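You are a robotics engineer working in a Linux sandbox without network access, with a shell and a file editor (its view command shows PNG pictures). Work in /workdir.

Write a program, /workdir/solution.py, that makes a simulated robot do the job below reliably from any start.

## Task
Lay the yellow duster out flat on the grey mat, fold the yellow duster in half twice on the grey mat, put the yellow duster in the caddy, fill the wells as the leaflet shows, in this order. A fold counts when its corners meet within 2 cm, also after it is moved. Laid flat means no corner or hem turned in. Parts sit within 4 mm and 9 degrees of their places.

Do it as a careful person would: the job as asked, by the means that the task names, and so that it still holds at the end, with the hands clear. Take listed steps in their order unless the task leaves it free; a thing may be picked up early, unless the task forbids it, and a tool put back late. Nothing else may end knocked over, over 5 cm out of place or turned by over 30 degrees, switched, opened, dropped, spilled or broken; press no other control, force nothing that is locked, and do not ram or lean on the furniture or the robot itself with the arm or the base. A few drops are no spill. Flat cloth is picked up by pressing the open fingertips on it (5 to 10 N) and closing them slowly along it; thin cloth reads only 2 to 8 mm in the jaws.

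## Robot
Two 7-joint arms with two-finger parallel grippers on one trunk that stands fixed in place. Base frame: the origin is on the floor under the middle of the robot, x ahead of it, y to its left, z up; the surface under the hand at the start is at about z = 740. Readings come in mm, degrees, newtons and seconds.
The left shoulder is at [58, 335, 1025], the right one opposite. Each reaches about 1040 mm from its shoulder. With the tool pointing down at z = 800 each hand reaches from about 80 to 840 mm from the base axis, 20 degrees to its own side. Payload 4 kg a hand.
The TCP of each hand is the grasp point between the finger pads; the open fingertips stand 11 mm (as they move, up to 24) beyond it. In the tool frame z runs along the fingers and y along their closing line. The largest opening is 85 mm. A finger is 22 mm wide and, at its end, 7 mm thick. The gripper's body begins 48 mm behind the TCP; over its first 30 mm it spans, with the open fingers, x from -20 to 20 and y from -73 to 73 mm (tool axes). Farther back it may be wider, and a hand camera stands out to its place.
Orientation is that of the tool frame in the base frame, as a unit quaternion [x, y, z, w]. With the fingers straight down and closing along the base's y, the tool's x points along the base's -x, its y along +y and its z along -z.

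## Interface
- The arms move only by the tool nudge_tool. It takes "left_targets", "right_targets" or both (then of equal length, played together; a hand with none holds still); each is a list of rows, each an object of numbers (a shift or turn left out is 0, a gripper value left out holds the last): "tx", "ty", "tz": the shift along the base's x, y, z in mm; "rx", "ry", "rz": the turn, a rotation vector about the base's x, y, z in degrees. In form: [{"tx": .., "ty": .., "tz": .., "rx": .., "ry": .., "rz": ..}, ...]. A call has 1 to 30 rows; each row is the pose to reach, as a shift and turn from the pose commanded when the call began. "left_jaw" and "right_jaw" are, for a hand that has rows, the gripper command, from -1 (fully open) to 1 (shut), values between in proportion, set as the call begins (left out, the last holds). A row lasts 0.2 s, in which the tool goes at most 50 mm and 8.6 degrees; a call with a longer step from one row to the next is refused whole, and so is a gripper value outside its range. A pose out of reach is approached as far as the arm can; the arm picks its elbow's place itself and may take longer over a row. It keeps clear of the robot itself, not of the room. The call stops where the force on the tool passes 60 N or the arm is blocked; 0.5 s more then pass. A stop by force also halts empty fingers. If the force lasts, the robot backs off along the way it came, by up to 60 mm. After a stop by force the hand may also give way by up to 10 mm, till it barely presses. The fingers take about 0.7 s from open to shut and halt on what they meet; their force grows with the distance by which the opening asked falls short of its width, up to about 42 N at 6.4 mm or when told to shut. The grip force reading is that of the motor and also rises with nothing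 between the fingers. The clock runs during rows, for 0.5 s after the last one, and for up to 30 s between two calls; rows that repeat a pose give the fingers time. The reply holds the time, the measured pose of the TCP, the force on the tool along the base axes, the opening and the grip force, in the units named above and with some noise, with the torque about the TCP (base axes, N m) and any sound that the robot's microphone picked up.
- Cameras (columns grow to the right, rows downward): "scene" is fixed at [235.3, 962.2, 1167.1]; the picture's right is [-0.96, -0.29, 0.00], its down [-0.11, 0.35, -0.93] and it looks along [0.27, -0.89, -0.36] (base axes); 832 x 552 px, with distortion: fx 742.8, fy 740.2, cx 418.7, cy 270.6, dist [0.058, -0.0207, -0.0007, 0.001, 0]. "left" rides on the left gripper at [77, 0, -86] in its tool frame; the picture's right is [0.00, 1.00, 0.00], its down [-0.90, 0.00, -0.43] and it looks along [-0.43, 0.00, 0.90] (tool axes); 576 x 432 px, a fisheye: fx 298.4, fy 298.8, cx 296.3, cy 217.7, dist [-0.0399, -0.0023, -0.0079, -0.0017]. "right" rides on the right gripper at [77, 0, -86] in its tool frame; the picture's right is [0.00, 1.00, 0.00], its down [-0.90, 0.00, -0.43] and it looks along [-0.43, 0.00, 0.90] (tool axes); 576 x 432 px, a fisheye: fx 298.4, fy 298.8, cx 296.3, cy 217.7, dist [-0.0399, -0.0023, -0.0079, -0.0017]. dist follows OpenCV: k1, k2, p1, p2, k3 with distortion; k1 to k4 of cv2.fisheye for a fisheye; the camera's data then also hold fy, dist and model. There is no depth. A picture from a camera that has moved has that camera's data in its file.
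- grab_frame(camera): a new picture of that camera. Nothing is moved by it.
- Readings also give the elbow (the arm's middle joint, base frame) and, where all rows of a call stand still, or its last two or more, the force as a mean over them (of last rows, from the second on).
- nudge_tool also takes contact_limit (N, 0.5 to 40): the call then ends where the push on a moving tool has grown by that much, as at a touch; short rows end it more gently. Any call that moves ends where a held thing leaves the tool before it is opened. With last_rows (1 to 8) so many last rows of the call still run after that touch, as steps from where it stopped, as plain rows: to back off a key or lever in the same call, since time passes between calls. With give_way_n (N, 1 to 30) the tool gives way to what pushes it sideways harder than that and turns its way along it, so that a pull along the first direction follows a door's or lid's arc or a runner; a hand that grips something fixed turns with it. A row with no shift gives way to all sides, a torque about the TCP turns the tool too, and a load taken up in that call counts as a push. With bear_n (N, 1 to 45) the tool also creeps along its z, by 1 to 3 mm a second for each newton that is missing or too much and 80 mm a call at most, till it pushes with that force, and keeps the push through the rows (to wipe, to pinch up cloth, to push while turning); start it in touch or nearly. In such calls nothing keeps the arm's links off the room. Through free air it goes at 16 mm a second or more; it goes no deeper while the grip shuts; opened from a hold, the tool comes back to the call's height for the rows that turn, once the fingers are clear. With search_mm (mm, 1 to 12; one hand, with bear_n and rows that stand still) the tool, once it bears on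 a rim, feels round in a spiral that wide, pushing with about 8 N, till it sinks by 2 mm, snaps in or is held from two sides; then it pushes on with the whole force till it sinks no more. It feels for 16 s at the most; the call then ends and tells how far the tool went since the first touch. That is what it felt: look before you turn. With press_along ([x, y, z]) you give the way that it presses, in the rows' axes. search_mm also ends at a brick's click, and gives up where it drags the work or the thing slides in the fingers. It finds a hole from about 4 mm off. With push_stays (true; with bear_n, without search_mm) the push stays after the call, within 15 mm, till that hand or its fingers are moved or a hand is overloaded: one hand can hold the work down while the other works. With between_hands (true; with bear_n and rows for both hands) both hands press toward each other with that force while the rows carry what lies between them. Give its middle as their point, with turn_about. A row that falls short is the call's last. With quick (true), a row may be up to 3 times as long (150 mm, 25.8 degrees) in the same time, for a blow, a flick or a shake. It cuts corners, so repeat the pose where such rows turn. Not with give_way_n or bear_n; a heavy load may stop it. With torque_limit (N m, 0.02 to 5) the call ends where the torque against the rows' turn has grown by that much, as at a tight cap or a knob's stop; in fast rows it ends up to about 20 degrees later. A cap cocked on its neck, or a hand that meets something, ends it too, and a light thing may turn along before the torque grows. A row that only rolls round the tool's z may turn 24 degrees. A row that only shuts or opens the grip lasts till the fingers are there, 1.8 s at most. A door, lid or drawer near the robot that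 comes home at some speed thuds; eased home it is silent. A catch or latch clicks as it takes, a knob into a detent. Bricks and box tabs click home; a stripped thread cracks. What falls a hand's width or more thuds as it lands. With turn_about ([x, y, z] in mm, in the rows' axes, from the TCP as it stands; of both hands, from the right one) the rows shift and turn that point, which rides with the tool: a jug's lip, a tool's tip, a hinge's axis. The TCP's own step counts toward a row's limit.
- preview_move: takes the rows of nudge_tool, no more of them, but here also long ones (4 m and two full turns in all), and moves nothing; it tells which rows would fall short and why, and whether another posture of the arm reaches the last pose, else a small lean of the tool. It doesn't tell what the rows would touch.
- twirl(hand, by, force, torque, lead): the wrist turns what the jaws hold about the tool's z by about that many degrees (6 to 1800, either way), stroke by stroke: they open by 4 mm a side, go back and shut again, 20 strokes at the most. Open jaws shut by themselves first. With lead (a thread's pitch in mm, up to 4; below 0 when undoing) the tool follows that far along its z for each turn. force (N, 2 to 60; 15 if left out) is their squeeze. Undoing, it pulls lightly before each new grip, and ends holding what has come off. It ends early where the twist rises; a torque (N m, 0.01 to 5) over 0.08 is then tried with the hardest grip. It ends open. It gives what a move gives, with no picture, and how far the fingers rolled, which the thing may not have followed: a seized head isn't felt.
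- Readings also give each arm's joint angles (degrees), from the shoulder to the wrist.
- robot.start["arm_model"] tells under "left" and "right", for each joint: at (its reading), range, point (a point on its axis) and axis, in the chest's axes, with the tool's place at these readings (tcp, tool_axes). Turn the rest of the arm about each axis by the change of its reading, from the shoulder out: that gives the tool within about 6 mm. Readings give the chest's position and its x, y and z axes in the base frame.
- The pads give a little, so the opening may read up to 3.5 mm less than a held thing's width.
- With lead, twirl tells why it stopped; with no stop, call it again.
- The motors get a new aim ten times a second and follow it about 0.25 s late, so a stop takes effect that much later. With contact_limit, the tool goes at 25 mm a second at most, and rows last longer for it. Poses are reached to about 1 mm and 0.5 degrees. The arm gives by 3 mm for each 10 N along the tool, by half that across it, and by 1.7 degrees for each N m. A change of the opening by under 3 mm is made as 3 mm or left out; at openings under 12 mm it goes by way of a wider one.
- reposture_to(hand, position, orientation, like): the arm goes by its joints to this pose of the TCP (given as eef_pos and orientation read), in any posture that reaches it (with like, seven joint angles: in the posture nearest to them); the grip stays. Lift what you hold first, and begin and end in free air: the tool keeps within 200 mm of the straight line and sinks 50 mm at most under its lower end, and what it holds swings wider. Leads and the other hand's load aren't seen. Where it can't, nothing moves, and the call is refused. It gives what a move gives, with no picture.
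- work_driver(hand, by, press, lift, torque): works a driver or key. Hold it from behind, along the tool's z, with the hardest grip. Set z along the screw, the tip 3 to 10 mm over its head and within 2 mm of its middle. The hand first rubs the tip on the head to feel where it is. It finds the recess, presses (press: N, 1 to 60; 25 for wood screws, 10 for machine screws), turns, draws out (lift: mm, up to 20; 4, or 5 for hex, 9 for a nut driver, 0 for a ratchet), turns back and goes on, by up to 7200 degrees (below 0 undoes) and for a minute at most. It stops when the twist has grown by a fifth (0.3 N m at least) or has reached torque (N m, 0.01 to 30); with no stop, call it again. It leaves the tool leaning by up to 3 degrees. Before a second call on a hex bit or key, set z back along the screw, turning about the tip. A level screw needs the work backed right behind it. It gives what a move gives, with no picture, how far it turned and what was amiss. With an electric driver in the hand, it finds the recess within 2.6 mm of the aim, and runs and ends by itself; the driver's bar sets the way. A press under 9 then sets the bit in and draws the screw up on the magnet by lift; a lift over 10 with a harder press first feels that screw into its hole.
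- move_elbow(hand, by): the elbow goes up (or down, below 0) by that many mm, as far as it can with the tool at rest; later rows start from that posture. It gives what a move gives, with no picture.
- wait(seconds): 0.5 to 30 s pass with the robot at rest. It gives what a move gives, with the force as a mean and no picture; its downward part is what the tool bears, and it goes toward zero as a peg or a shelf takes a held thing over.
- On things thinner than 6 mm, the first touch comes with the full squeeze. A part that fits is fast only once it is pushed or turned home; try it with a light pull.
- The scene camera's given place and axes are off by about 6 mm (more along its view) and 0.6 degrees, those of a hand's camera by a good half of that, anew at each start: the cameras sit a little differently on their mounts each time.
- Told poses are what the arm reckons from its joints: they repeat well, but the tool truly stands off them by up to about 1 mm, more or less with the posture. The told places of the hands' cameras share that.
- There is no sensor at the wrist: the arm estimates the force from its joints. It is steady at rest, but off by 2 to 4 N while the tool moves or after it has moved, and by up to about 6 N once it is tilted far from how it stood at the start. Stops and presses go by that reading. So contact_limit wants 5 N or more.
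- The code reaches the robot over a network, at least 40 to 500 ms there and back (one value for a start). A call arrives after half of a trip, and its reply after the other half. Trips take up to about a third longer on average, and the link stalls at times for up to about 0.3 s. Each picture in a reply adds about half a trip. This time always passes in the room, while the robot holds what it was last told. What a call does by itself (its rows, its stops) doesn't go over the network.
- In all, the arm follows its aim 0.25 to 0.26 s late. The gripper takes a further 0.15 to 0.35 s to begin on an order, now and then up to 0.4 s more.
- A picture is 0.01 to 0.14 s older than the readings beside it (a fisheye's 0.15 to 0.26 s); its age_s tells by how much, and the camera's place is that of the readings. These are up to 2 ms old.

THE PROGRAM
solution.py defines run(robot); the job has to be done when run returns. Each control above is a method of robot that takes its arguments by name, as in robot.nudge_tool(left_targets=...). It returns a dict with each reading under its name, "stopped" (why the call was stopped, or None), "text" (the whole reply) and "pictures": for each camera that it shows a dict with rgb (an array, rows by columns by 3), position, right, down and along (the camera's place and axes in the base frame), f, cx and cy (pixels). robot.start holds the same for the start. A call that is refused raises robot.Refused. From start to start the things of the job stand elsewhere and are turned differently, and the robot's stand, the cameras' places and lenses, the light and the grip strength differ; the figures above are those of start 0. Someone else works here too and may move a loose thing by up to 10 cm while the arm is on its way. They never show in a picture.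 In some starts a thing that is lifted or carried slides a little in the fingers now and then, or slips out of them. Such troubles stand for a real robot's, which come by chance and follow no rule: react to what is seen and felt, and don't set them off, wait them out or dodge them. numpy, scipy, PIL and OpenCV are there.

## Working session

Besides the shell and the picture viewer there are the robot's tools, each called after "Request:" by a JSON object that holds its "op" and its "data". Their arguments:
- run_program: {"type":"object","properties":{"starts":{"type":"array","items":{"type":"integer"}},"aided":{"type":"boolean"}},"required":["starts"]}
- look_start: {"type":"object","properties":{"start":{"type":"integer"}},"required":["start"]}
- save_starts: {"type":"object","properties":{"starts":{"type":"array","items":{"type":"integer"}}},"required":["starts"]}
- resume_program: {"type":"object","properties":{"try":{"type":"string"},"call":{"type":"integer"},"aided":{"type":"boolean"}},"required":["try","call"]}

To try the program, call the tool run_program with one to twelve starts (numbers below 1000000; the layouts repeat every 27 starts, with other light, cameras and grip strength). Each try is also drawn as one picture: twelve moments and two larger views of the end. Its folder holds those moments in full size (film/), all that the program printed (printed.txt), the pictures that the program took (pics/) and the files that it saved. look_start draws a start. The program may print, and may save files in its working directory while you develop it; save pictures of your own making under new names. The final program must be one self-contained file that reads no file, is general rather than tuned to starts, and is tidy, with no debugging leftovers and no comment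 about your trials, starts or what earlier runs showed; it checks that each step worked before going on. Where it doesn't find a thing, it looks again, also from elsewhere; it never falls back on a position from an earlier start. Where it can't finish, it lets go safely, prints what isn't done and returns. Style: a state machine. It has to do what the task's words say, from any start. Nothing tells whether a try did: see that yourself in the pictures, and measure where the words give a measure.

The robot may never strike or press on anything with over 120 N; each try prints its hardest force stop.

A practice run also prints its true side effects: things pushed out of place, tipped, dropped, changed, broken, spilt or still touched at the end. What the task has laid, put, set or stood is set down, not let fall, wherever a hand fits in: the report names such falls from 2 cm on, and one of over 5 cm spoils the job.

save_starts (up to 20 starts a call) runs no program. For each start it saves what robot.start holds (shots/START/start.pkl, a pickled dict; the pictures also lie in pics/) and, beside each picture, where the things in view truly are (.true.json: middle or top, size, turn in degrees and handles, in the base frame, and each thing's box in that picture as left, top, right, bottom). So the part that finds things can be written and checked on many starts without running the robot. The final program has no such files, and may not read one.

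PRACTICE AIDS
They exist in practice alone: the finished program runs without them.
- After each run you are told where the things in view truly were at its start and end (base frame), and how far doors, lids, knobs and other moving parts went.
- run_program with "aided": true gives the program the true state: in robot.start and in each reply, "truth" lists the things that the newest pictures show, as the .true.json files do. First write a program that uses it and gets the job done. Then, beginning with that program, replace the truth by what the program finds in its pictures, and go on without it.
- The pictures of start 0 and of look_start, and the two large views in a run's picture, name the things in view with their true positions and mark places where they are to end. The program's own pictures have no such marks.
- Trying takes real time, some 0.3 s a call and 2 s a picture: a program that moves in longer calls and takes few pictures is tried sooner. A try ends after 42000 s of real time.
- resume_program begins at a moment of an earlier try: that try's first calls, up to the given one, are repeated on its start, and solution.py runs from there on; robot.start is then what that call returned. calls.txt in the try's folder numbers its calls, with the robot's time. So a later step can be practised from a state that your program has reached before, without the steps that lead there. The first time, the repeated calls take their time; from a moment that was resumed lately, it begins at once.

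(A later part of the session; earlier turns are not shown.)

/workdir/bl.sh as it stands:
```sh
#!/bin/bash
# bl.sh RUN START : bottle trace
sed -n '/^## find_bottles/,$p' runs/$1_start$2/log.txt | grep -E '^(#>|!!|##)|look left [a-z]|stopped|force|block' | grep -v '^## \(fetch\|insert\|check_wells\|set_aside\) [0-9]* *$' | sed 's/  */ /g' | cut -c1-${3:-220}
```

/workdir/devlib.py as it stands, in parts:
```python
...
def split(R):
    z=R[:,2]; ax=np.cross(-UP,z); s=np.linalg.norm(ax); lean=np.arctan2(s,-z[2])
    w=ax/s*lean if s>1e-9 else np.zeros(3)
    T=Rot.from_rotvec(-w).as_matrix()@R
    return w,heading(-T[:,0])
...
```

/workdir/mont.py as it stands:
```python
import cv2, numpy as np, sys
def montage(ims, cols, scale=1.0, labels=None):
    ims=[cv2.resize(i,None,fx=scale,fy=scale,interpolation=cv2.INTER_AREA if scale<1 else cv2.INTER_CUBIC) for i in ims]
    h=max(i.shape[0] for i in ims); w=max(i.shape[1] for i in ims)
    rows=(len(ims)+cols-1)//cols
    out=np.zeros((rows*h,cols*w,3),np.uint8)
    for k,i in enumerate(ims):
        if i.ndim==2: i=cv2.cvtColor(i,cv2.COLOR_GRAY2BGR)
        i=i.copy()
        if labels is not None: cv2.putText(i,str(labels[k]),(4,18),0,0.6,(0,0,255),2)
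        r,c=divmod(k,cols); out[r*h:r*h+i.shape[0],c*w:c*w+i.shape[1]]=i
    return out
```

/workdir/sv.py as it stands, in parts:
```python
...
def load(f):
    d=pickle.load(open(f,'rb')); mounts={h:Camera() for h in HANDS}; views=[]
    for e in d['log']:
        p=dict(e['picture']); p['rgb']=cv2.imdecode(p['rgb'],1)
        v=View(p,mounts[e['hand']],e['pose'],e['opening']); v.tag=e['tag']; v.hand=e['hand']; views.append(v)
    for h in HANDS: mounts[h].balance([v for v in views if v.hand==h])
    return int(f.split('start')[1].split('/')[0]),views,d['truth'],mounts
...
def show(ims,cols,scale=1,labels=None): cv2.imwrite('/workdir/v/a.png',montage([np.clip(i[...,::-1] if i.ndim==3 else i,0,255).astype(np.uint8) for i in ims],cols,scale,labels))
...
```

```bash
cd /workdir && sed -n '/^## insert 143/,/^## fetch 162/p' runs/087_start325/log.txt | cut -c1-230; echo; sed -n '/^#> grip 29.2 21.5/,/^## fetch 53/p' runs/087_start335/log.txt | cut -c1-230; grep -n -B8 -A6 "refused" runs/087_start327/log.txt | cut -c1-230; python - <<E
import pickle
s=pickle.load(open('shots/0/start.pkl','rb'))
print(s['arm_model']['left']['range'])
E
```

```text
## insert 143 gre[269, 599, 896, 90, 0]
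144 nudge t336 l p[285, 553, 911] F[1, 0, 0] w21.6 g34 q[-144, 54, -75, 145, -12, 7, 119]  
145 nudge t336 l p[285, 552, 910] F[1, 0, 1] w21.6 g34 q[-144, 55, -76, 145, -2, 6, 109]  
146 nudge t337 l p[285, 552, 910] F[1, 0, 1] w21.6 g34 q[-144, 55, -76, 145, -2, 6, 109]  
!! insert reposture_to was refused: it found no way there; nothing moved
## recover 146 gre[307, 552, 894, 82, 0]
147 nudge t338 l p[285, 552, 910] F[1, 0, 1] w21.6 g34 q[-144, 55, -76, 145, -2, 6, 109]  
## set_aside 147 
148 nudge t340 l p[286, 551, 910] F[2, 0, 1] w21.6 g34 q[-144, 55, -77, 145, 9, 6, 97]  
149 nudge t342 l p[288, 549, 910] F[2, 0, 2] w21.6 g34 q[-144, 56, -79, 145, 27, 7, 77]  
150 nudge t343 l p[288, 549, 910] F[2, 0, 1] w21.6 g34 q[-144, 56, -79, 145, 27, 7, 77]  
!! set_aside reposture_to was refused: it found no way there; nothing moved
## recover 150 gre[309, 549, 894, 81, 0]
151 nudge t344 l p[288, 549, 910] F[2, 0, 2] w21.6 g34 q[-144, 56, -79, 145, 27, 7, 77]  
## set_aside 151 
152 nudge t346 l p[288, 548, 911] F[1, 1, 1] w21.6 g34 q[-143, 57, -80, 145, 38, 8, 66]  
153 nudge t348 l p[290, 546, 910] F[2, 1, 1] w21.6 g34 q[-143, 58, -83, 145, 54, 10, 47]  
154 nudge t349 l p[290, 546, 910] F[2, 2, 1] w21.6 g34 q[-143, 58, -83, 145, 54, 10, 47]  
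155 repos t360 l p[511, 84, 910] F[2, 1, -1] w21.6 g34 q[16, 49, 0, 63, -21, 89, -42]  
156 nudge t361 l p[511, 82, 824] F[0, 1, 0] w21.6 g34 q[16, 55, -1, 68, -21, 79, -38]  
157 look left gre[497, 76, 799, 7, 0]
#> inhand 157 green dauber [500.551, 76.158, 797.9291, -0.004, 0.0007, 1.0]
158 nudge t363 l p[510, 84, 805] F[1, 1, 1] w21.6 g34 q[16, 57, -1, 68, -21, 77, -37]  
159 nudge t366 l p[511, 83, 799] F[0, -1, 1] w21.6 g34 q[15, 58, -1, 68, -21, 77, -37] stopped in row 10 (left hand): the force on the tool changed by as much as was asked; the commanded pose now lies on the row's line, as far alo
160 nudge t367 l p[511, 84, 799] F[-1, 0, 1] w21.6 g34 q[16, 58, -1, 68, -21, 77, -37] stopped in row 5 (left hand): the force on the tool changed by as much as was asked; the commanded pose now lies on the row's line, as far alon
#> down [-0.1  0.   1.8] [-0.6 -0.5  1.2]
161 nudge t368 l p[511, 84, 799] F[0, -1, 1] w29.2 g0 q[16, 58, -1, 68, -21, 77, -37]  
162 nudge t370 l p[511, 84, 880] F[0, 0, -1] w29.6 g0 q[16, 51, -1, 65, -21, 86, -40]  
## fetch 162 gre[494, 75, 774, 0, 0]

#> grip 29.2 21.5
34 nudge t109 l p[392, 396, 911] F[0, -1, 0] w29.2 g22 q[22, 8, 43, 132, -23, 31, -137]  
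## set_aside 34 sil[399, 396, 897, 90, 0]
35 nudge t112 l p[411, 290, 910] F[1, 0, 0] w29.2 g22 q[52, 4, 45, 145, -6, 2, -133]  
36 nudge t112 l p[412, 289, 910] F[1, 0, 0] w29.2 g22 q[48, 4, 42, 145, -6, 2, -132]  
37 nudge t113 l p[412, 289, 910] F[1, 0, 0] w29.2 g21 q[48, 4, 42, 145, -6, 2, -132]  
!! set_aside reposture_to was refused: it found no way there; nothing moved
## recover 37 sil[421, 286, 898, 96, 0]
38 nudge t114 l p[412, 289, 910] F[1, 0, 0] w29.2 g22 q[48, 4, 42, 145, -6, 2, -132]  
## set_aside 38 
39 nudge t115 l p[412, 286, 910] F[0, 0, 1] w29.2 g22 q[50, 5, 43, 145, -6, 1, -132]  
40 nudge t116 l p[413, 286, 910] F[-1, 0, 2] w29.2 g21 q[56, 5, 48, 145, -6, 1, -132]  
41 nudge t117 l p[413, 285, 910] F[-1, 0, 2] w29.2 g22 q[56, 5, 48, 145, -6, 1, -132]  
!! set_aside reposture_to was refused: it found no way there; nothing moved
## recover 41 sil[422, 283, 898, 96, 0]
42 nudge t118 l p[413, 285, 910] F[-1, 0, 2] w29.2 g22 q[56, 5, 48, 145, -6, 1, -132]  
## set_aside 42 
43 nudge t120 l p[414, 284, 911] F[0, -1, 2] w29.2 g21 q[56, 5, 48, 145, -5, 1, -132]  
44 nudge t121 l p[414, 281, 909] F[1, 1, 1] w29.2 g22 q[59, 6, 51, 145, -5, 0, -132]  
45 nudge t122 l p[414, 281, 911] F[1, 1, 1] w29.2 g22 q[60, 6, 52, 145, -5, 1, -132]  
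!! set_aside reposture_to was refused: it found no way there; nothing moved
## recover 45 sil[423, 278, 899, 95, 0]
46 nudge t123 l p[414, 281, 910] F[1, 1, 1] w29.2 g21 q[60, 6, 52, 145, -5, 1, -132]  
## set_aside 46 
47 nudge t132 l p[466, -18, 815] F[4, 2, 1] w29.2 g21 q[53, 69, -26, 118, -65, -98, 7]  
48 look left sil[479, -18, 808, 1, 0]
#> inhand 48 silver paint [479.4063, -17.9573, 797.854, 0.0036, -0.0016, 1.0]
49 nudge t133 l p[465, -18, 798] F[3, 2, 3] w29.2 g22 q[54, 71, -25, 117, -64, -99, 5]  
50 nudge t136 l p[465, -18, 788] F[4, 1, 4] w29.2 g22 q[54, 73, -24, 116, -64, -99, 4] stopped in row 11 (left hand): the force on the tool changed by as much as was asked; the commanded pose now lies on the row's line, as far alo
51 nudge t138 l p[465, -18, 788] F[2, 2, 9] w29.2 g22 q[54, 73, -24, 116, -64, -99, 4]  
#> down [-0.2 -0.3 -0.6] [1.6 1.5 9.1]
52 nudge t140 l p[465, -18, 788] F[4, 1, 3] w37.2 g0 q[54, 73, -24, 116, -64, -99, 4]  
53 nudge t142 l p[466, -17, 877] F[3, -1, 0] w37.2 g0 q[52, 59, -28, 121, -68, -96, 11]  
## fetch 53 sil[478, -18, 781, 0, 0]
270-181 nudge t449 l p[504, 496, 801] F[-2, -1, 0] w29.1 g0 q[11, 49, 51, 101, 134, -54, -120]  
271-182 nudge t451 l p[504, 496, 801] F[-2, -1, 0] w21.6 g24 q[11, 49, 51, 101, 134, -54, -120]  
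272-#> grip 21.6 23.9
273-183 nudge t453 l p[505, 496, 910] F[-2, -2, -2] w21.6 g24 q[15, 40, 58, 94, 144, -67, -127]  
274-## insert 183 blu[505, 497, 885, 1, 0]
275-184 nudge t457 l p[529, 407, 910] F[-2, -1, -2] w21.6 g24 q[29, 82, 119, 94, 101, -118, -175]  
276-185 nudge t458 l p[528, 407, 909] F[-2, -1, -2] w21.6 g24 q[29, 82, 119, 94, 102, -118, -176]  
277-186 nudge t459 l p[528, 406, 910] F[-2, -1, -2] w21.6 g24 q[29, 82, 119, 94, 102, -118, -176]  
278:!! insert reposture_to was refused: it found no way there; nothing moved
279-## recover 186 blu[528, 407, 885, 1, 0]
280-187 nudge t460 l p[528, 407, 910] F[-2, -1, -2] w21.6 g24 q[29, 82, 119, 94, 102, -118, -176]  
281-## set_aside 187 
282-188 nudge t464 l p[458, -52, 823] F[-2, -1, -1] w21.6 g24 q[80, 82, 100, 83, 97, -101, -175]  
283-189 look left blu[459, -51, 799, 1, 0]
284-#> inhand 189 blue dauber [457.4478, -51.7064, 796.1972, -0.006, 0.004, 1.0]
[[-175.0, 175.0], [-126.0, 126.0], [-175.0, 175.0], [2.0, 145.0], [-175.0, 175.0], [-117.0, 117.0], [-175.0, 175.0]]
```

```bash
cd /workdir && for s in 325 327 328 332 335 336 338 343 348 350; do echo == $s; ./bl.sh 087 $s 200 | python3 -c "
import sys,re
cur=None
for l in sys.stdin:
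    m=re.match(r'#> (\w+)( \w+)? \d+ \d+ (True|False)',l)
    if m: cur={'glu':'whi'}.get(m[1][:3],m[1][:3])
    names=re.findall(r'(\w{3})\[',l)
    if cur and any(n!=cur for n in names): print(cur,'|',l.rstrip())
    if l.startswith(('!!','#> searched')): print(l.rstrip())
    m=re.match(r'#> seen (\S+) \[(.*)\]',l)
    if m and (max(abs(float(x)) for x in m[2].split()[:3])>4 or float(m[1])<0.25): print(cur,l.rstrip())
    m=re.match(r'#> sunk \[(.*?)\]',l)
    if m and max(abs(float(x)) for x in m[1].split()[:3])>2.5: print(cur,l.rstrip())
    m=re.match(r'#> wells (\S+) \[(.*?)\]',l)
    if m and (abs(float(m[2].split()[0])-100)>1.2 or abs(float(m[2].split()[1]))>1.2 or float(m[1])<0.32): print(l.rstrip())
"; done
```

```text
== 325
red #> sunk [-0.4 0.7 3.3] [ 1.3 -2. 0.1]
!! insert reposture_to was refused: it found no way there; nothing moved
!! set_aside reposture_to was refused: it found no way there; nothing moved
gre #> seen 0.37 [-6.98 -3.79 1.69 0. 0. 0. ]
== 327
sil #> seen 0.29 [-1.36 -0.19 -5.31 0. 0. 0. ]
sil #> sunk [ 0. 0.9 -4.5] [-1.7 -0.2 -1.7]
!! fetch a move was stopped: stopped in row 10 (left hand): the held thing left the tool; the commanded pose is now the measured one
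!! insert reposture_to was refused: it found no way there; nothing moved
#> wells 0.41 [101.7 -0.3 0. ]
#> wells 0.43 [98.7 -0.3 0. ]
== 328
sil #> seen 0.24 [ 0.16 -0.68 -0.89 -0. 0.01 0. ]
#> wells 0.41 [99. -1.4 0. ]
== 332
#> wells 0.3 [101.6 -1.5 0. ]
#> wells 0.37 [98. 1.3 0. ]
== 335
!! set_aside reposture_to was refused: it found no way there; nothing moved
!! set_aside reposture_to was refused: it found no way there; nothing moved
!! set_aside reposture_to was refused: it found no way there; nothing moved
sil #> seen 0.2 [-0.73 -0.44 1.05 0. 0. 0. ]
gre #> sunk [-0.5 -0.3 2.8] [ 1.1 -0.1 4.1]
== 336
gre #> sunk [-1.2 0.3 25.9] [-0.8 0.7 3.4]
#> searched [ 0.1 -1. 2.4]
== 338
== 343
!! insert the hand does not hold the orange dauber
== 348
ora #> seen 0.24 [-0.78 -0.81 0. 0. 0. 0. ]
ora #> seen 0.24 [-1.03 -0.37 0.01 0. 0. 0. ]
ora #> seen 0.24 [-1.07 -0.01 -0.03 0. 0. 0. ]
ora #> seen 0.24 [-0.62 -0.26 0. 0. 0. 0. ]
== 350
!! fetch a move was stopped: stopped in row 6 (left hand): the held thing left the tool; the commanded pose is now the measured one
```

```bash
cd /workdir && grep -il "someone" -r runs --include=*.txt | head; cat runs/087_start343/printed.txt; ./bl.sh 087 343 200 | tail -32; ./bl.sh 087 350 200 | grep -B5 -A22 '!!'; ./bl.sh 087 348 200 | tail -24
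```

```text
insert: the hand does not hold the orange dauber
#> orange dauber 30 105 True 0 [435. -8. 755. -1. 0. 0.] 0 16
#> seen 0.46 [ 0.22 -0.43 -0.19 -0. 0. 0. ]
#> grip 21.8 20.9
## set_aside 212 ora[345, 500, 891, 90, 0]
214 look left ora[434, -8, 779, 90, 0]
#> inhand 214 orange dauber [435.3889, -8.3509, 779.4647, -0.999, 0.0442, 0.0061]
216 nudge t470 l p[439, -8, 773] F[-1, 2, 0] w21.8 g21 q[22, 56, -29, 78, 17, 62, -48] stopped in row 10 (left hand): the force on the tool changed by as much as was asked; the commanded pose now lies
217 nudge t472 l p[439, -8, 773] F[0, 1, 0] w21.8 g21 q[22, 57, -29, 78, 17, 62, -48] stopped in row 4 (left hand): the force on the tool changed by as much as was asked; the commanded pose now lies o
#> down [0.3 0.5 0.3] [-0.1 1.3 -0.1]
## fetch 219 ora[434, -7, 755, 90, 0]
#> orange dauber 40 75 False 0 [602.1 233.5 774. 0. 0. 1. ] 60 7
#> seen 0.46 [-0.04 0.12 -0.02 0. 0. 0. ]
#> grip 21.8 21.9
## insert 229 ora[434, -7, 893, 90, 0]
230 nudge t496 l p[430, 10, 911] F[0, -1, -1] w14.7 g0 q[14, 43, -62, 99, 59, 69, 70] stopped in row 4 (left hand): the held thing left the tool; the commanded pose is now the measured one 
!! insert the hand does not hold the orange dauber
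## recover 233 ora[441, 1, 755, 90, 0]
## find_bottles 234 
#> orange dauber 0.1 [790.56 399.95 754.22 -0.54 0.84 0. ]
#> orange dauber 0.22 [441.68 1.42 755.06 -1. -0.03 0. ]
#> wells 0.44 [99.9 -0.2 0. ]
#> orange dauber 33 30 True 0 [601.6 233.2 774. 0. 0. 1. ] 45 8
#> seen 0.47 [-0.06 -0.56 0.21 0. -0. 0. ]
#> grip 21.8 20.7
## insert 268 ora[440, 0, 898, 90, 0]
270 look left ora[602, 234, 812, 0, 0]
#> inhand 270 orange dauber [601.9464, 233.1888, 810.8103, -0.0055, 0.0016, 1.0]
272 nudge t594 l p[593, 225, 801] F[1, 0, -2] w21.8 g21 q[2, 52, -40, 99, 78, 61, 51] stopped in row 24 (left hand): the force on the tool changed by as much as was asked; the commanded pose now lies 
#> sunk [-0.2 0. 0.9] [ 0.8 -0.3 -2.1]
## check_wells 274 ora[602, 234, 776, 0, 0]
#> wells 0.41 [100.2 0.2 0. ]
## end 276 
#> wells 0.44 [100. 0.1 0. ]
#> gold paint 36 0 True -135 [645.4 230.6 774. 0. 0. 1. ] -75 1
#> seen 0.36 [-0.77 -0.36 0. 0. 0. 0. ]
#> grip 29.5 22.1
51 nudge t128 l p[642, 483, 871] F[0, -1, 0] w23.2 g0 q[-4, 49, 22, 66, -18, 68, -18] stopped in row 6 (left hand): the held thing left the tool; the commanded pose is now the measured one 
!! fetch a move was stopped: stopped in row 6 (left hand): the held thing left the tool; the commanded pose is now the measured one
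## recover 51 gol[643, 485, 783, 0, 0]
## find_bottles 52 
#> orange dauber 0.39 [547.32 489.24 774. 0. 0. 1. ]
#> green dauber 0.43 [389.89 426.61 774. 0. 0. 1. ]
#> blue dauber 0.34 [547.82 346.67 752.89 0.12 -0.99 0. ]
#> red dauber 0.47 [443.54 482.92 774. 0. 0. 1. ]
#> glue 0.4 [646.78 400.8 774. 0. 0. 1. ]
#> black paint 0.51 [526.37 419.69 774. 0. 0. 1. ]
#> gold paint 0.41 [643.74 485.31 774. 0. 0. 1. ]
#> wells 0.43 [100.3 0.1 0. ]
#> gold paint 40 15 True -105 [644.9 230.6 774. 0. 0. 1. ] -90 2
#> seen 0.39 [-0.51 -0.8 -0.02 0. 0. 0. ]
#> grip 29.5 22.1
## insert 74 gol[643, 486, 884, 0, 0]
76 look left gol[645, 230, 819, 0, 0]
#> inhand 76 gold paint [644.9007, 229.4617, 809.4107, -0.0053, 0.0058, 1.0]
78 nudge t196 l p[645, 235, 809] F[0, 1, 2] w29.5 g22 q[12, 52, 22, 74, -37, 62, -69] stopped in row 24 (left hand): the force on the tool changed by as much as was asked; the commanded pose now lies 
#> sunk [-0.3 -0.4 -0.1] [0.1 1.2 1.5]
## check_wells 80 gol[645, 231, 783, 0, 0]
#> wells 0.42 [100.6 -0.2 0. ]
#> black paint 36 0 True -180 [643.4 182.6 774. 0. 0. 1. ] -75 1
#> seen 0.44 [-0.76 -0.38 -0.18 0. 0. 0. ]
## find_bottles 170 
#> orange dauber 0.37 [476.28 513.79 773.99 0. 0. 1. ]
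#> wells 0.41 [101. -0.6 0. ]
#> orange dauber 30 0 True -180 [569.8 238. 774. 0. 0. 1. ] -150 1
#> seen 0.24 [-1.03 -0.37 0.01 0. 0. 0. ]
## find_bottles 186 
#> orange dauber 0.38 [476.3 513.69 774. 0. 0. 1. ]
#> wells 0.42 [100.6 -0.4 0. ]
#> orange dauber 30 0 True -180 [569.8 238.2 774. 0. 0. 1. ] -150 1
#> seen 0.24 [-1.07 -0.01 -0.03 0. 0. 0. ]
## find_bottles 202 
#> orange dauber 0.36 [476.22 513.91 774. 0. 0. 1. ]
#> wells 0.43 [100.4 -0.1 0. ]
#> orange dauber 30 0 True -180 [569.5 237.9 774. 0. 0. 1. ] -150 1
#> seen 0.24 [-0.62 -0.26 0. 0. 0. 0. ]
#> grip 21.6 18.1
## insert 224 ora[476, 514, 886, 1, 0]
226 look left ora[571, 240, 811, 0, 0]
#> inhand 226 orange dauber [570.0575, 238.3, 809.4011, -0.0066, 0.0018, 1.0]
228 nudge t532 l p[570, 238, 800] F[-1, -1, 2] w21.6 g18 q[-9, 49, -33, 89, 32, 52, -65] stopped in row 24 (left hand): the force on the tool changed by as much as was asked; the commanded pose now li
#> sunk [ 0.5 -0.2 -0.1] [-1.1 -0.6 1.9]
## check_wells 230 ora[571, 239, 776, 0, 0]
#> wells 0.41 [100.3 0.6 0. ]
## end 232 
```

```bash
cd /workdir && bash tr2.sh 083 fold_once | cut -c1-130 | grep -v "pulls\|lost \[\]" | head -190
```

```text
== 271 0 18 0
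   fold_once 70
    [303, 0]-[301, 0]  gaps 303 301 w
    [266, 3]-[270, 0]  gaps 266 270 w1.9
    [24, -13]-[16, -8]  gaps 27 17 w1.9/1.9
    [7, -11]-[3, -6]  gaps 13 7 w1.9/1.9
   check_strip 97
    [7, -6]-[0, -3]  gaps 9 3 w21.9/21.9
   #> strip 150 -148 [6, 8, 4] [-143, -142, -144]
   check_strip 109
    [-2, -3]-[-10, 0]  gaps 3 10 w0.0/0.0
   #> strip 154 -144 [0, 8, 2] [-146, -144, -147]
   fold_twice 116
   #> grips [-140.    6.    3.] [6. 6. 1.]
    [-2, -4]-[-8, 4]  gaps 4 9 w2.4
    at [-6, -177, 21] -8,-12,1 8,18,3 10,6,-4 -10,-11,1 | max 34 top 168 w1.6/2.4
    at [2, -122, 5] 0,-4,2 5,10,-4 -1,-2,0 -4,-4,2 | max 18 top 33 w1.9/2.7
   check_packet 143
    at [3, -119, 4] 0,-4,2 4,10,-4 -1,-3,0 -4,-4,2 | max 16 top 28 w21.9/21.6
   #> bay [-84. 324.   2.] 3
   stow 146
   #> corner [-138.   24.    0.]
    at [-3, -116, 3] -1,-1,1 8,10,-2 -1,-4,-1 -6,-4,1 | max 20 top 42 w3.5
    at [-10, -107, 3] 0,0,2 8,8,-2 0,-4,-1 -6,-5,2 | max 19 top 76 w3.5
    at [-27, -101, 116] 8,-6,10 4,32,-12 -4,-6,-6 -8,-20,8 | max 56 top 270 w3.5
    at [34, 208, 71] 8,-8,11 1,33,-11 -2,-5,-7 -8,-21,8 | max 57 top 225 w3.5
    at [-28, 265, 14] 0,1,3 12,17,-11 2,-5,3 -14,-13,4 | max 42 top 46 w3.5
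   check_stowed 176
== 272 1 11 1
   fold_once 73
    [302, 2]-[301, 1]  gaps 302 301 w
    [266, -2]-[251, -4]  gaps 266 251 w2.0
    [1, -19]-[12, -14]  gaps 19 20 w2.0/2.0
    [5, -15]-[16, -13]  gaps 15 20 w2.0/2.0
   check_strip 98
    [4, -19]-[16, -16]  gaps 19 22 w22.0/22.0
   #> strip 156 -156 [4, 6, 0] [-142, -144, -147]
   check_strip 110
    [-5, -15]-[5, -13]  gaps 15 14 w0.0/0.0
   #> strip 156 -154 [2, 6, -10] [-143, -144, -156]
   fold_twice 117
   #> grips [-140.    4.    3.] [4. 4. 1.]
    [-5, -10]-[3, -11]  gaps 11 11 w2.0
    at [-4, -93, 18] -3,-14,-1 -1,14,5 6,9,-4 -2,-9,1 | max 28 top 167 w1.5/2.0
    at [-1, -37, 2] 5,-13,2 -3,28,-2 -1,-6,-1 0,-10,1 | max 41 top 28 w1.5/2.0
   check_packet 149
    at [0, -34, 2] 5,-13,2 -3,28,-1 -2,-6,-1 -1,-10,1 | max 41 top 24 w21.5/22.0
   #> bay [-80. 321.   2.] -1
   stow 152
   #> fold [-73. 106.   0.]
    at [-1, -30, 3] 4,-8,1 -2,24,-2 -2,-8,-1 -1,-10,1 | max 34 top 31 w2.0
    at [-2, -16, 3] 4,-8,1 0,24,-2 -2,-8,-1 -2,-10,1 | max 34 top 53 w2.0
    at [-14, 178, 4] 6,-6,-2 -2,20,8 -2,-6,-4 -2,-8,-2 | max 28 top 64 w2.0
    at [-8, 263, 5] 5,-7,1 0,21,-2 -4,-6,0 -2,-8,1 | max 29 top 31 w2.0
   check_stowed 173
== 273 0 11 0
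   fold_once 72
    [304, -3]-[301, 0]  gaps 304 301 w
    [267, -3]-[261, -1]  gaps 267 261 w2.0/2.0
    [15, -18]-[15, -11]  gaps 23 19 w2.0/2.0
    [3, -17]-[21, -12]  gaps 17 24 w2.0/2.0
   check_strip 99
    [4, -20]-[19, -15]  gaps 20 24 w22.0/22.0
   #> strip 150 -158 [2, 2, -2] [-145, -146, -149]
   check_strip 111
    [-7, -19]-[9, -14]  gaps 20 16 w0.0/0.0
   #> strip 148 -158 [-6, 2, -12] [-145, -148, -157]
   fold_twice 118
   #> grips [-144.    0.    3.] [-0.  0.  1.]
    [0, -7]-[10, -20]  gaps 7 22 w2.8
    at [0, -130, 22] -1,-12,-3 7,18,14 -4,2,-7 -1,-8,-3 | max 34 top 170 w1.6/2.8
    at [-4, -82, 2] 4,-9,2 6,17,-1 -8,-4,-1 -1,-5,1 | max 26 top 30 w1.6/2.8
   check_packet 145
    at [-1, -81, 2] 5,-8,2 3,17,-2 -8,-4,0 -1,-5,0 | max 25 top 26 w21.6/21.6
   #> bay [-61. 310.   2.] 5
   stow 148
   #> corner [-138.   66.    0.]
    at [-3, -76, 1] 6,-2,0 4,14,0 -9,-6,0 -1,-4,0 | max 23 top 43 w3.2
    at [-6, -66, 1] 7,-1,0 3,13,0 -9,-7,0 -1,-6,0 | max 23 top 79 w2.8
    at [-2, -53, 120] 21,2,12 -35,26,-28 4,-15,12 11,-14,4 | max 72 top 273 w2.8
    at [84, 206, 77] 22,6,11 -41,24,-27 6,-16,12 13,-14,5 | max 75 top 230 w2.8
    at [10, 277, 4] 17,18,-1 -13,-9,-1 -8,-5,1 4,-4,1 | max 40 top 55 w2.8
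   check_stowed 179
== 275 2 11 1
   fold_once 66
    [303, 1]-[302, 0]  gaps 303 302 w
    [266, 2]-[268, 0]  gaps 266 268 w2.0/2.0
    [8, -11]-[12, -9]  gaps 13 15 w2.0/2.0
    [4, -12]-[6, -6]  gaps 12 8 w2.0/2.0
   check_strip 93
    [4, -15]-[6, -8]  gaps 15 10 w22.0/22.0
   #> strip 146 -158 [6, 8, 8] [-142, -140, -140]
   check_strip 106
    [-4, -11]-[-3, -5]  gaps 11 6 w0.0/0.0
   #> strip 146 -156 [2, 8, 0] [-143, -142, -147]
   fold_twice 113
   #> grips [-140.   -4.    3.] [ 6. -4.  1.]
    [-7, -11]-[-10, -21]  gaps 13 23 w6.1
    at [-20, -172, 26] -26,-28,4 6,21,-6 18,4,-4 2,2,6 | max 58 top 170 w2.3/10.4
    at [-17, -120, 2] -15,-12,0 0,8,-1 14,0,0 2,4,1 | max 31 top 34 w4.1/10.4
   check_packet 147
    at [-16, -117, 2] -10,-5,2 -2,5,-2 12,-3,0 -2,4,0 | max 22 top 35 w22.0/21.5
   #> bay [-33. 321.   2.] 3
   stow 150
   #> fold [-75.  32.   0.]
    at [-16, -116, 3] -8,-2,2 -2,4,-2 12,-4,-1 -2,3,0 | max 20 top 35 w0.9
    at [-14, -111, 3] -3,9,3 -4,-1,-2 10,-8,-1 -4,-1,1 | max 21 top 48 w0.9
   !! stow the left hand does not hold the duster
    at [5, 141, 3] 7,18,1 -7,-4,-2 6,-11,-1 -6,-2,1 | max 29 top 64 w0.3
== 276 2 18 1
   fold_once 71
    [303, 0]-[300, 0]  gaps 303 300 w
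    [267, -1]-[265, -2]  gaps 267 265 w1.9/1.9
    [33, -14]-[17, -5]  gaps 35 17 w1.9/1.9
    [1, -12]-[6, -5]  gaps 12 8 w1.9/1.9
   check_strip 99
    [6, -7]-[6, -2]  gaps 9 6 w22.1/22.1
   #> strip 150 -148 [4, 8, 6] [-144, -142, -140]
   check_strip 111
    [-4, -3]-[-7, 0]  gaps 5 8 w0.0/0.0
   #> strip 152 -148 [0, 8, 0] [-147, -144, -146]
   fold_twice 118
   #> grips [-140.    5.    3.] [4. 5. 1.]
    [-4, -5]-[-16, -32]  gaps 6 35 w10.0
    at [-35, -80, 32] 16,-48,15 -57,52,-3 17,18,-14 24,-24,2 | max 125 top 172 w9.2/10.8
    at [-36, -25, 1] 22,0,1 -52,28,0 10,-19,0 22,-9,0 | max 82 top 40 w9.2/10.8
   check_packet 148
    at [-50, -22, 3] 13,2,2 -39,26,-2 16,-19,-2 11,-8,1 | max 71 top 40 w22.1/22.1
   #> bay [-56. 325.   2.] -5
   stow 151
   #> fold [-90. 114.   0.]
    at [-44, -11, 2] 24,16,0 -45,17,0 10,-27,0 12,-6,0 | max 70 top 38 w3.1
    at [-45, 2, 2] 23,16,1 -46,15,-1 11,-26,0 11,-5,1 | max 70 top 66 w2.9
    at [-21, 184, 16] 24,15,15 -30,8,1 -1,-22,-15 6,-2,-1 | max 56 top 74 w2.9
    at [-18, 266, 4] 24,17,1 -28,11,0 -2,-25,0 7,-2,0 | max 52 top 45 w3.1
   check_stowed 172
== 277 2 18 0
== 279 0 11 1
   fold_once 66
    [304, 5]-[299, 3]  gaps 304 299 w
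    [266, 1]-[271, -1]  gaps 266 271 w1.6
    [33, -21]-[12, -23]  gaps 39 27 w1.6/2.0
    [4, -21]-[-7, -30]  gaps 21 30 w1.6/2.0
   check_strip 93
    [3, -23]-[-6, -28]  gaps 23 28 w21.6/22.0
   #> strip 148 -170 [0, 2, -12] [-147, -144, -142]
   check_strip 105
    [-6, -21]-[-13, -24]  gaps 21 27 w0.0/0.0
   #> strip 148 -170 [-10, 2, -12] [-148, -146, -144]
   fold_twice 112
   #> grips [-142.   -8.    3.] [ 0. -8.  1.]
    [-10, -20]-[-9, -22]  gaps 22 24 w1.2
    at [-41, -72, 10] 37,-26,-6 40,-16,23 -52,80,-9 -25,-36,-7 | max 138 top 160 w1.6/1.2
    at [-52, -42, 1] 38,-23,0 46,31,0 -42,50,0 -40,-57,0 | max 123 top 39 w1.6/0.8
   check_packet 137
    at [-52, -40, 1] 38,-21,0 46,29,0 -42,48,0 -42,-57,0 | max 122 top 40 w22.4/22.0
   #> bay [-52. 301.   2.] 1
   stow 140
   #> fold [-92.  97.   0.]
    at [-51, -39, 1] 40,-18,0 45,28,0 -43,47,0 -42,-58,0 | max 122 top 40 w1.6
    at [-51, -36, 1] 41,-9,0 45,26,0 -43,44,0 -42,-61,0 | max 123 top 52 w1.6
    at [-36, 107, 1] 54,27,0 56,46,0 -66,-35,0 -44,-37,0 | max 145 top 67 w1.6
    at [-34, 198, 12] 54,24,-8 54,39,-8 -66,-32,8 -42,-31,10 | max 139 top 42 w1.6
   check_stowed 161
    at [-34, 199, 14] 54,24,-11 53,38,-11 -65,-32,10 -41,-31,13 | max 138 top 41 w19.6
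== 282 1 11 0
   fold_once 76
    [302, 0]-[302, -1]  gaps 302 302 w
    [263, 2]-[268, 1]  gaps 263 268 w2.0
    [-2, -8]-[16, -5]  gaps 8 17 w2.0/2.0
    [4, -11]-[4, -3]  gaps 11 5 w2.0/2.0
   check_strip 101
    [4, -15]-[5, -7]  gaps 15 9 w22.1/22.1
   #> strip 146 -158 [2, 8, 6] [-145, -142, -141]
   check_strip 113
    [-5, -12]-[-6, -4]  gaps 13 7 w0.0/0.0
   #> strip 146 -156 [0, 6, 0] [-146, -144, -149]
   fold_twice 120
   #> grips [-140.   -3.    3.] [ 4. -3.  1.]
    [5, -1]-[-4, -4]  gaps 5 6 w2.0
    at [-16, -155, 13] -4,-8,-1 -10,14,-2 2,2,0 12,-9,3 | max 31 top 165 w2.0/1.7
    at [-9, -112, 2] 6,-9,0 -10,9,0 -3,4,0 6,-4,0 | max 24 top 25 w2.0/1.7
   check_packet 158
    at [-11, -110, 2] 6,-7,0 -8,7,0 -4,3,0 7,-3,0 | max 19 top 29 w22.1/21.6
   #> bay [-31. 345.   2.] -5
   stow 161
   #> corner [-152.   35.    0.]
    at [-12, -107, 1] 7,-6,1 -9,6,0 -6,3,0 7,-2,0 | max 20 top 44 w2.8
    at [-24, -98, 2] 6,-6,0 -6,4,-1 -6,2,0 6,-2,0 | max 16 top 81 w2.8
    at [-39, -74, 106] 2,-8,4 -4,18,-2 -3,1,0 6,-10,-3 | max 29 top 276 w2.8
```

```bash
cd /workdir && ls runs/083_start272/pics | grep png | tr '\n' ' '; cat sv.py | head -40; python - <<E
import json
t=json.load(open(__import__('glob').glob('shots/0/pics/*left*.true.json')[0]))
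for x in (t if isinstance(t,list) else t['things']):
    if 'duster' in x['name']: print(x)
E
```

```text
000_left.png 000_right.png 000_scene.png 005_right.png 008_right.png 012_left.png 015_left.png 019_right.png 028_right.png 032_left.png 042_right.png 060_left.png 063_left.png 065_left.png 075_left.png 078_left.png 080_left.png 090_left.png 092_left.png 094_left.png 114_left.png 119_left.png 122_left.png 127_left.png 130_left.png 132_left.png 141_left.png 143_left.png 145_left.png 170_left.png 176_left.png 179_left.png 185_left.png 187_left.png 191_left.png 199_left.png 201_left.png 203_left.png 205_left.png 210_left.png import glob,pickle,cv2,numpy as np
from lib import *
from mont import montage
np.set_printoptions(precision=2,suppress=True,linewidth=170)
def surveys(): return sorted(glob.glob('/workdir/runs/*/survey.pkl'),key=lambda f:int(f.split('start')[1].split('/')[0])%27)
def load(f):
    d=pickle.load(open(f,'rb')); mounts={h:Camera() for h in HANDS}; views=[]
    for e in d['log']:
        p=dict(e['picture']); p['rgb']=cv2.imdecode(p['rgb'],1)
        v=View(p,mounts[e['hand']],e['pose'],e['opening']); v.tag=e['tag']; v.hand=e['hand']; views.append(v)
    for h in HANDS: mounts[h].balance([v for v in views if v.hand==h])
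    return int(f.split('start')[1].split('/')[0]),views,d['truth'],mounts
def tframe(T,name='grey mat',z=744):
    t=T[name]; return Frame([*t['centre'][:2],z],wrap(t['yaw']+90))
def show(ims,cols,scale=1,labels=None): cv2.imwrite('/workdir/v/a.png',montage([np.clip(i[...,::-1] if i.ndim==3 else i,0,255).astype(np.uint8) for i in ims],cols,scale,labels))
def loadv(f):
    e=pickle.load(open(f,'rb')); c=Camera(); c.mount=e['mount']; c.gains=e['gains']; p=dict(e['picture']); p['rgb']=cv2.imdecode(p['rgb'],1)
    v=View(p,c,e['pose'],e['opening']); v.truth=e['truth']; v.hand=e['hand']; return v
def loadmat(d):
    s=pickle.load(open(d+'/state.pkl','rb')); return Frame(*s['mat'])
{'name': 'yellow duster', 'centre': [739.0, -464.0, 741.0], 'corners': [[561.0, -350.0, 744.0], [630.0, -644.0, 738.0], [927.0, -582.0, 741.0], [858.0, -287.0, 742.0]], 'top_z': 746.0, 'own_corners': [[927.0, -582.0, 741.0], [858.0, -287.0, 742.0], [561.0, -350.0, 744.0], [630.0, -644.0, 738.0]], 'lies_open': 1.0, 'box': [-5, 199, 86, 325]}
```

```bash
cd /workdir && python - <<E
from sv import *
ims=[cv2.imread(f'runs/083_start272/pics/{n}_left.png')[...,::-1] for n in ('119','130','141','143','145','170','179','185','187')]
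show(ims,3,0.9,['119','130','141','143','145','170','179','185','187'])
E
```

```text
(no output)
```

View /workdir/v/a.png

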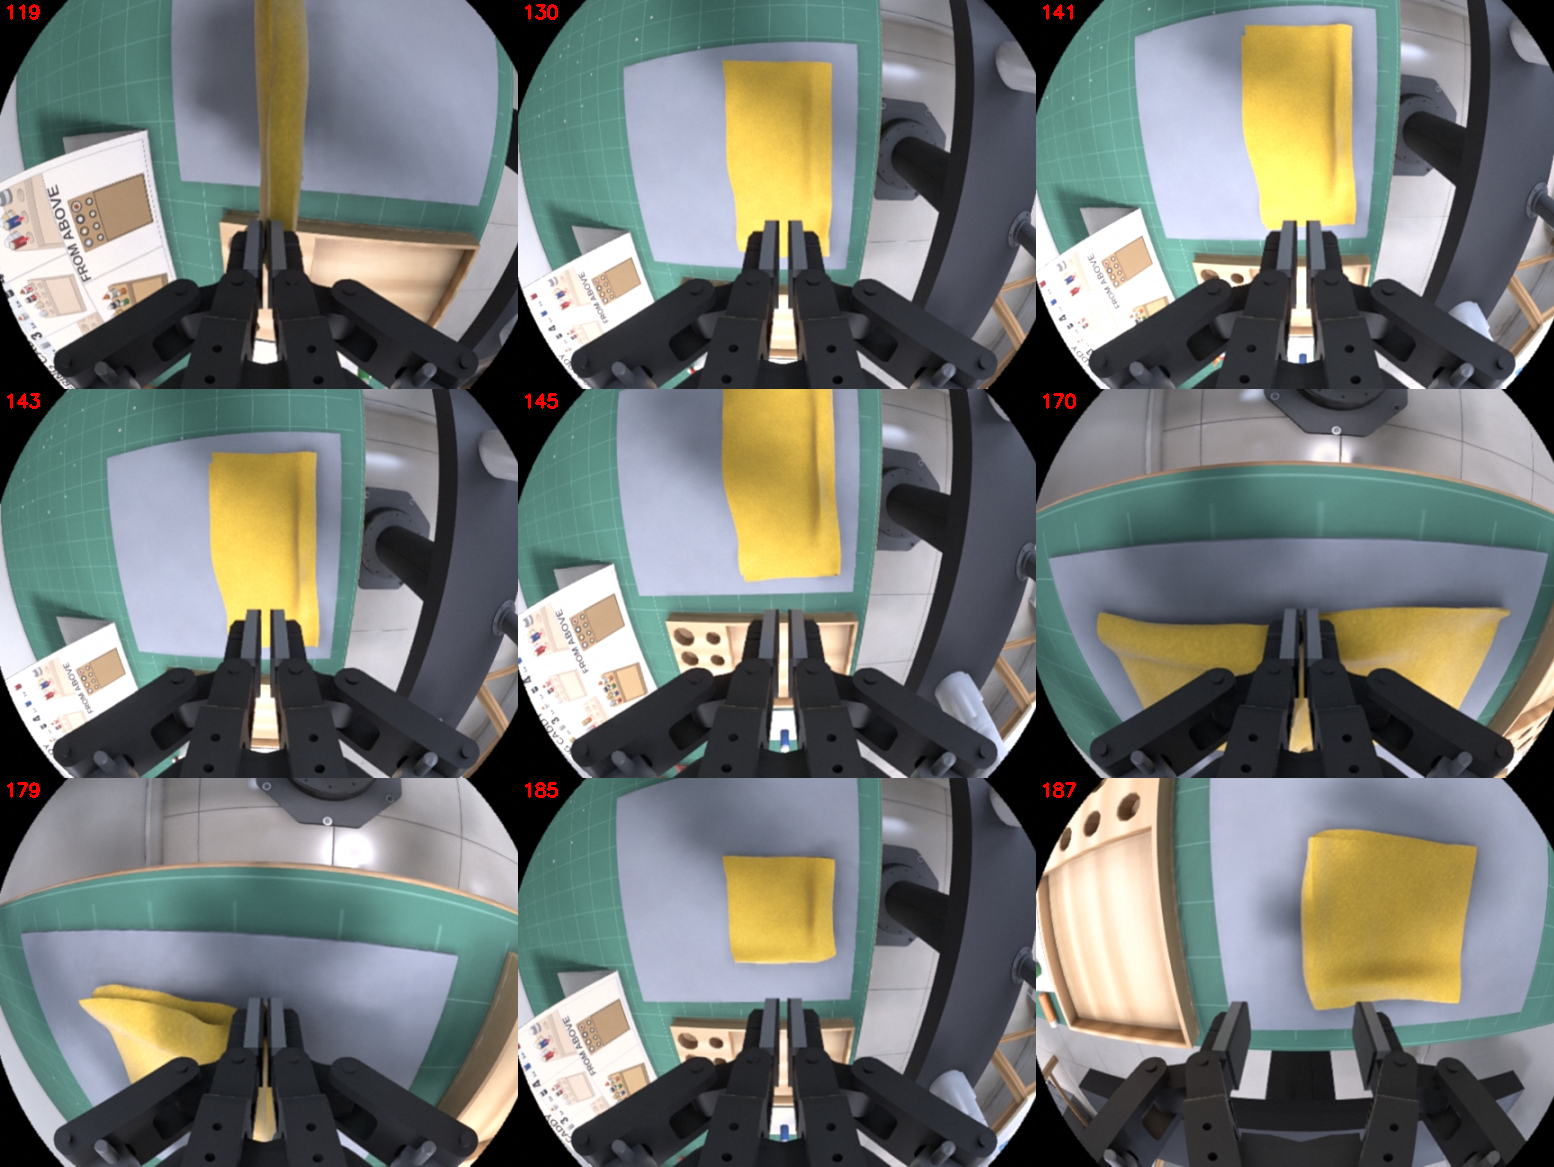

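```bash
cd /workdir && bash tr2.sh 083 fold_once | cut -c1-130 | grep -v "pulls\|lost \[\]" | sed -n '191,300p' | grep -v "check_strip\|fold_once\|fold_twice\|stow \|bay\|corner"; ls runs | sed 's/_start.*//' | uniq -c | awk '{printf "%s:%s ",$2,$1}'; cat dev/resume.py dev/t1.py; ls *.md notes* 2>/dev/null
```

```text
    at [70, 226, 62] 0,-7,4 0,15,0 -3,2,0 4,-10,-4 | max 25 top 232 w2.8
    at [26, 282, 4] 0,-8,0 0,14,0 -4,5,0 4,-12,0 | max 26 top 50 w2.5
   check_stowed 192
    at [27, 281, 3] 2,-9,1 -2,15,0 -5,5,0 4,-11,0 | max 26 top 48 w44.8
== 285 1 18 0
== 287 2 11 0
    [300, 3]-[302, 4]  gaps 300 302 w
    [264, 2]-[267, 2]  gaps 264 267 w2.0
    [12, -14]-[21, -9]  gaps 18 22 w2.0/2.0
    [5, -13]-[9, -10]  gaps 13 13 w2.0/2.0
    [5, -14]-[9, -11]  gaps 14 14 w22.0/22.0
   #> strip 150 -156 [2, 6, 4] [-145, -144, -143]
    [-1, -10]-[-1, -7]  gaps 10 7 w0.0/0.0
   #> strip 150 -152 [-2, 6, -6] [-147, -146, -151]
   #> grips [-142.    1.    3.] [4. 1. 1.]
    [-5, -7]-[-2, -4]  gaps 8 5 w8.8
    at [-8, -92, 34] -10,-16,0 6,16,3 10,10,-4 -6,-10,0 | max 35 top 181 w2.4/2.8
    at [2, -29, 2] 4,-4,2 -8,10,-2 2,-4,0 2,-2,0 | max 18 top 46 w3.6/2.8
   check_packet 142
    at [-3, -25, 2] 5,-1,1 -4,8,-1 -1,-5,0 1,-2,1 | max 13 top 46 w4.1
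    at [-10, -20, 2] 4,0,2 -4,8,-2 -2,-6,0 0,-2,0 | max 13 top 82 w4.1
    at [-18, -20, 122] 6,0,5 -4,16,-6 -2,-8,-1 0,-8,2 | max 26 top 277 w4.1
    at [64, 207, 79] 7,0,5 -3,18,-5 -4,-9,-1 -1,-10,2 | max 28 top 235 w4.1
    at [-1, 276, 4] 6,0,0 4,13,-2 -8,-8,0 -2,-6,2 | max 24 top 50 w4.1
   check_stowed 175
== 293 1 18 1
    [302, 6]-[300, 7]  gaps 302 300 w
    [265, 4]-[265, 2]  gaps 265 265 w2.0/2.0
    [25, -13]-[16, -7]  gaps 28 17 w2.0/2.0
    [3, -13]-[4, -5]  gaps 13 6 w2.0/2.0
    [2, -16]-[4, -7]  gaps 16 8 w22.0/22.0
   #> strip 146 -158 [4, 8, 6] [-144, -140, -140]
    [-6, -12]-[-5, -4]  gaps 13 7 w0.0/0.0
   #> strip 146 -156 [2, 8, 2] [-144, -142, -147]
   #> grips [-138.   -2.    3.] [ 6. -2.  1.]
    [-1, -3]-[-3, -3]  gaps 3 5 w1.6/2.4
    at [-12, -173, 16] -4,-14,0 0,13,0 2,5,0 2,-5,2 | max 27 top 164 w1.6/2.4
    at [-6, -125, 3] 9,-4,1 -4,4,-2 -5,2,-1 1,-2,1 | max 15 top 24 w2.8/2.4
   check_packet 149
   #> fold [-73.  22.   0.]
    at [-6, -122, 3] 9,-4,2 -4,2,-2 -5,2,-1 1,-2,1 | max 15 top 21 w2.4
    at [-4, -109, 3] 8,-2,1 -4,2,-2 -6,2,-1 2,-1,1 | max 14 top 49 w2.0
    at [-14, 172, 1] 10,-2,0 -5,2,0 -5,2,0 1,-2,0 | max 15 top 57 w2.0
    at [-11, 249, 4] 10,-3,1 -5,2,-1 -6,2,0 2,0,1 | max 16 top 24 w2.4
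   check_stowed 173
== 294 0 18 1
    [303, 5]-[301, 2]  gaps 303 301 w
    [265, 4]-[268, 3]  gaps 265 268 w2.0
    [30, -18]-[9, -9]  gaps 35 12 w2.0/2.0
    [5, -13]-[4, -7]  gaps 13 8 w2.0/2.0
    [6, -10]-[4, -5]  gaps 11 6 w22.0/22.0
   #> strip 150 -152 [4, 8, 6] [-145, -142, -142]
    [-5, -8]-[-8, -3]  gaps 9 9 w0.0/0.0
   #> strip 150 -150 [2, 8, 0] [-145, -144, -147]
   #> grips [-142.    2.    3.] [6. 2. 1.]
    [-1, -4]-[-6, -4]  gaps 5 7 w2.3
    at [-10, -180, 19] -10,-22,2 12,23,4 10,14,-6 -11,-15,1 | max 50 top 166 w1.6/2.3
    at [-9, -124, 4] -7,-6,4 10,8,-3 6,0,0 -9,-3,-1 | max 23 top 25 w1.6/2.3
   check_packet 131
    at [-8, -122, 4] -6,-7,4 10,9,-3 6,0,0 -10,-3,-1 | max 23 top 32 w21.6/22.4
   #> fold [-77.  27.   0.]
    at [-10, -118, 4] -7,-4,4 10,7,-4 7,-1,0 -9,-3,0 | max 21 top 32 w2.3
    at [-9, -101, 4] -8,-4,4 10,7,-3 7,-1,0 -9,-3,0 | max 22 top 50 w2.0
    at [12, 166, 2] -8,-6,2 10,8,0 8,0,0 -10,-3,0 | max 22 top 60 w2.0
    at [14, 244, 6] -8,-4,4 10,8,-3 8,0,0 -10,-2,-1 | max 21 top 34 w2.9
   check_stowed 157
003:1 004:1 005:1 006:1 007:4 008:1 009:3 010:2 011:2 012:1 013:2 014:1 015:1 016:1 017:1 018:1 019:1 020:1 021:1 022:1 023:1 024:1 025:1 026:1 027:1 028:1 029:1 030:1 031:1 032:1 033:1 034:1 035:1 036:1 037:1 038:1 039:1 040:1 041:1 042:1 043:1 044:1 045:1 046:1 047:1 048:1 049:1 050:1 051:1 052:1 053:1 054:1 055:1 056:1 057:1 058:1 059:1 060:1 061:1 062:1 063:1 064:1 065:4 066:12 067:11 068:6 069:10 070:2 071:2 072:3 073:6 074:4 075:4 076:12 077:6 078:8 079:8 080:8 081:8 082:8 083:12 084:1 085:1 086:4 087:10 # resume harness: FROM = run number; then(job) gives the first state
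def run(robot):
    global JOB
    n=int(os.getcwd().split('start')[-1]); s=pickle.load(open(f'/workdir/runs/{FROM}_start{n}/state.pkl','rb'))
    spy=Spy(robot); first=pickle.load(open('/workdir/shots/0/start.pkl','rb'))
    spy.start={'arm_model':first['arm_model'],'chest position':first['chest position'],**robot.start,'pictures':first['pictures']}
    JOB=job=Job(spy); job.mat=Frame(*s['mat'])
    for h,(mount,gains) in s['cameras'].items(): job.rig.cameras[h].mount,job.rig.cameras[h].gains=mount,gains
    if 'left_eef_pos' not in robot.start: job.rig.call('wait',seconds=0.5)
    job.survey=lambda: then(job)
    job.run(); log('## end',job.rig.robot.n,rel())
FROM='083'
def then(job):
    rig,mat=job.rig,job.mat
    def corner():
        p=Patch([rig.look_at(LEFT,mat.at(-120,-110),90,200)],mat,(-200,-30),(-200,-30)); d=p.outline@CORNER_WAYS[3]; return p.outline[d>d.max()-5].mean(0)
    c=corner(); rig.tug({LEFT:(mat.world(c-CORNER_WAYS[3]*6),-CORNER_WAYS[3]@mat.axes*30)})
    c=corner(); rig.tug({LEFT:(mat.world(c-CORNER_WAYS[3]*16),(CORNER_WAYS[3]*214-c*[1,1,0])@mat.axes)})
    c=corner(); rig.tug({LEFT:(mat.world(c-CORNER_WAYS[3]*22),CORNER_WAYS[3]@mat.axes*30),RIGHT:(mat.at(60,-100,2),mat.ex)})
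    corner()
```

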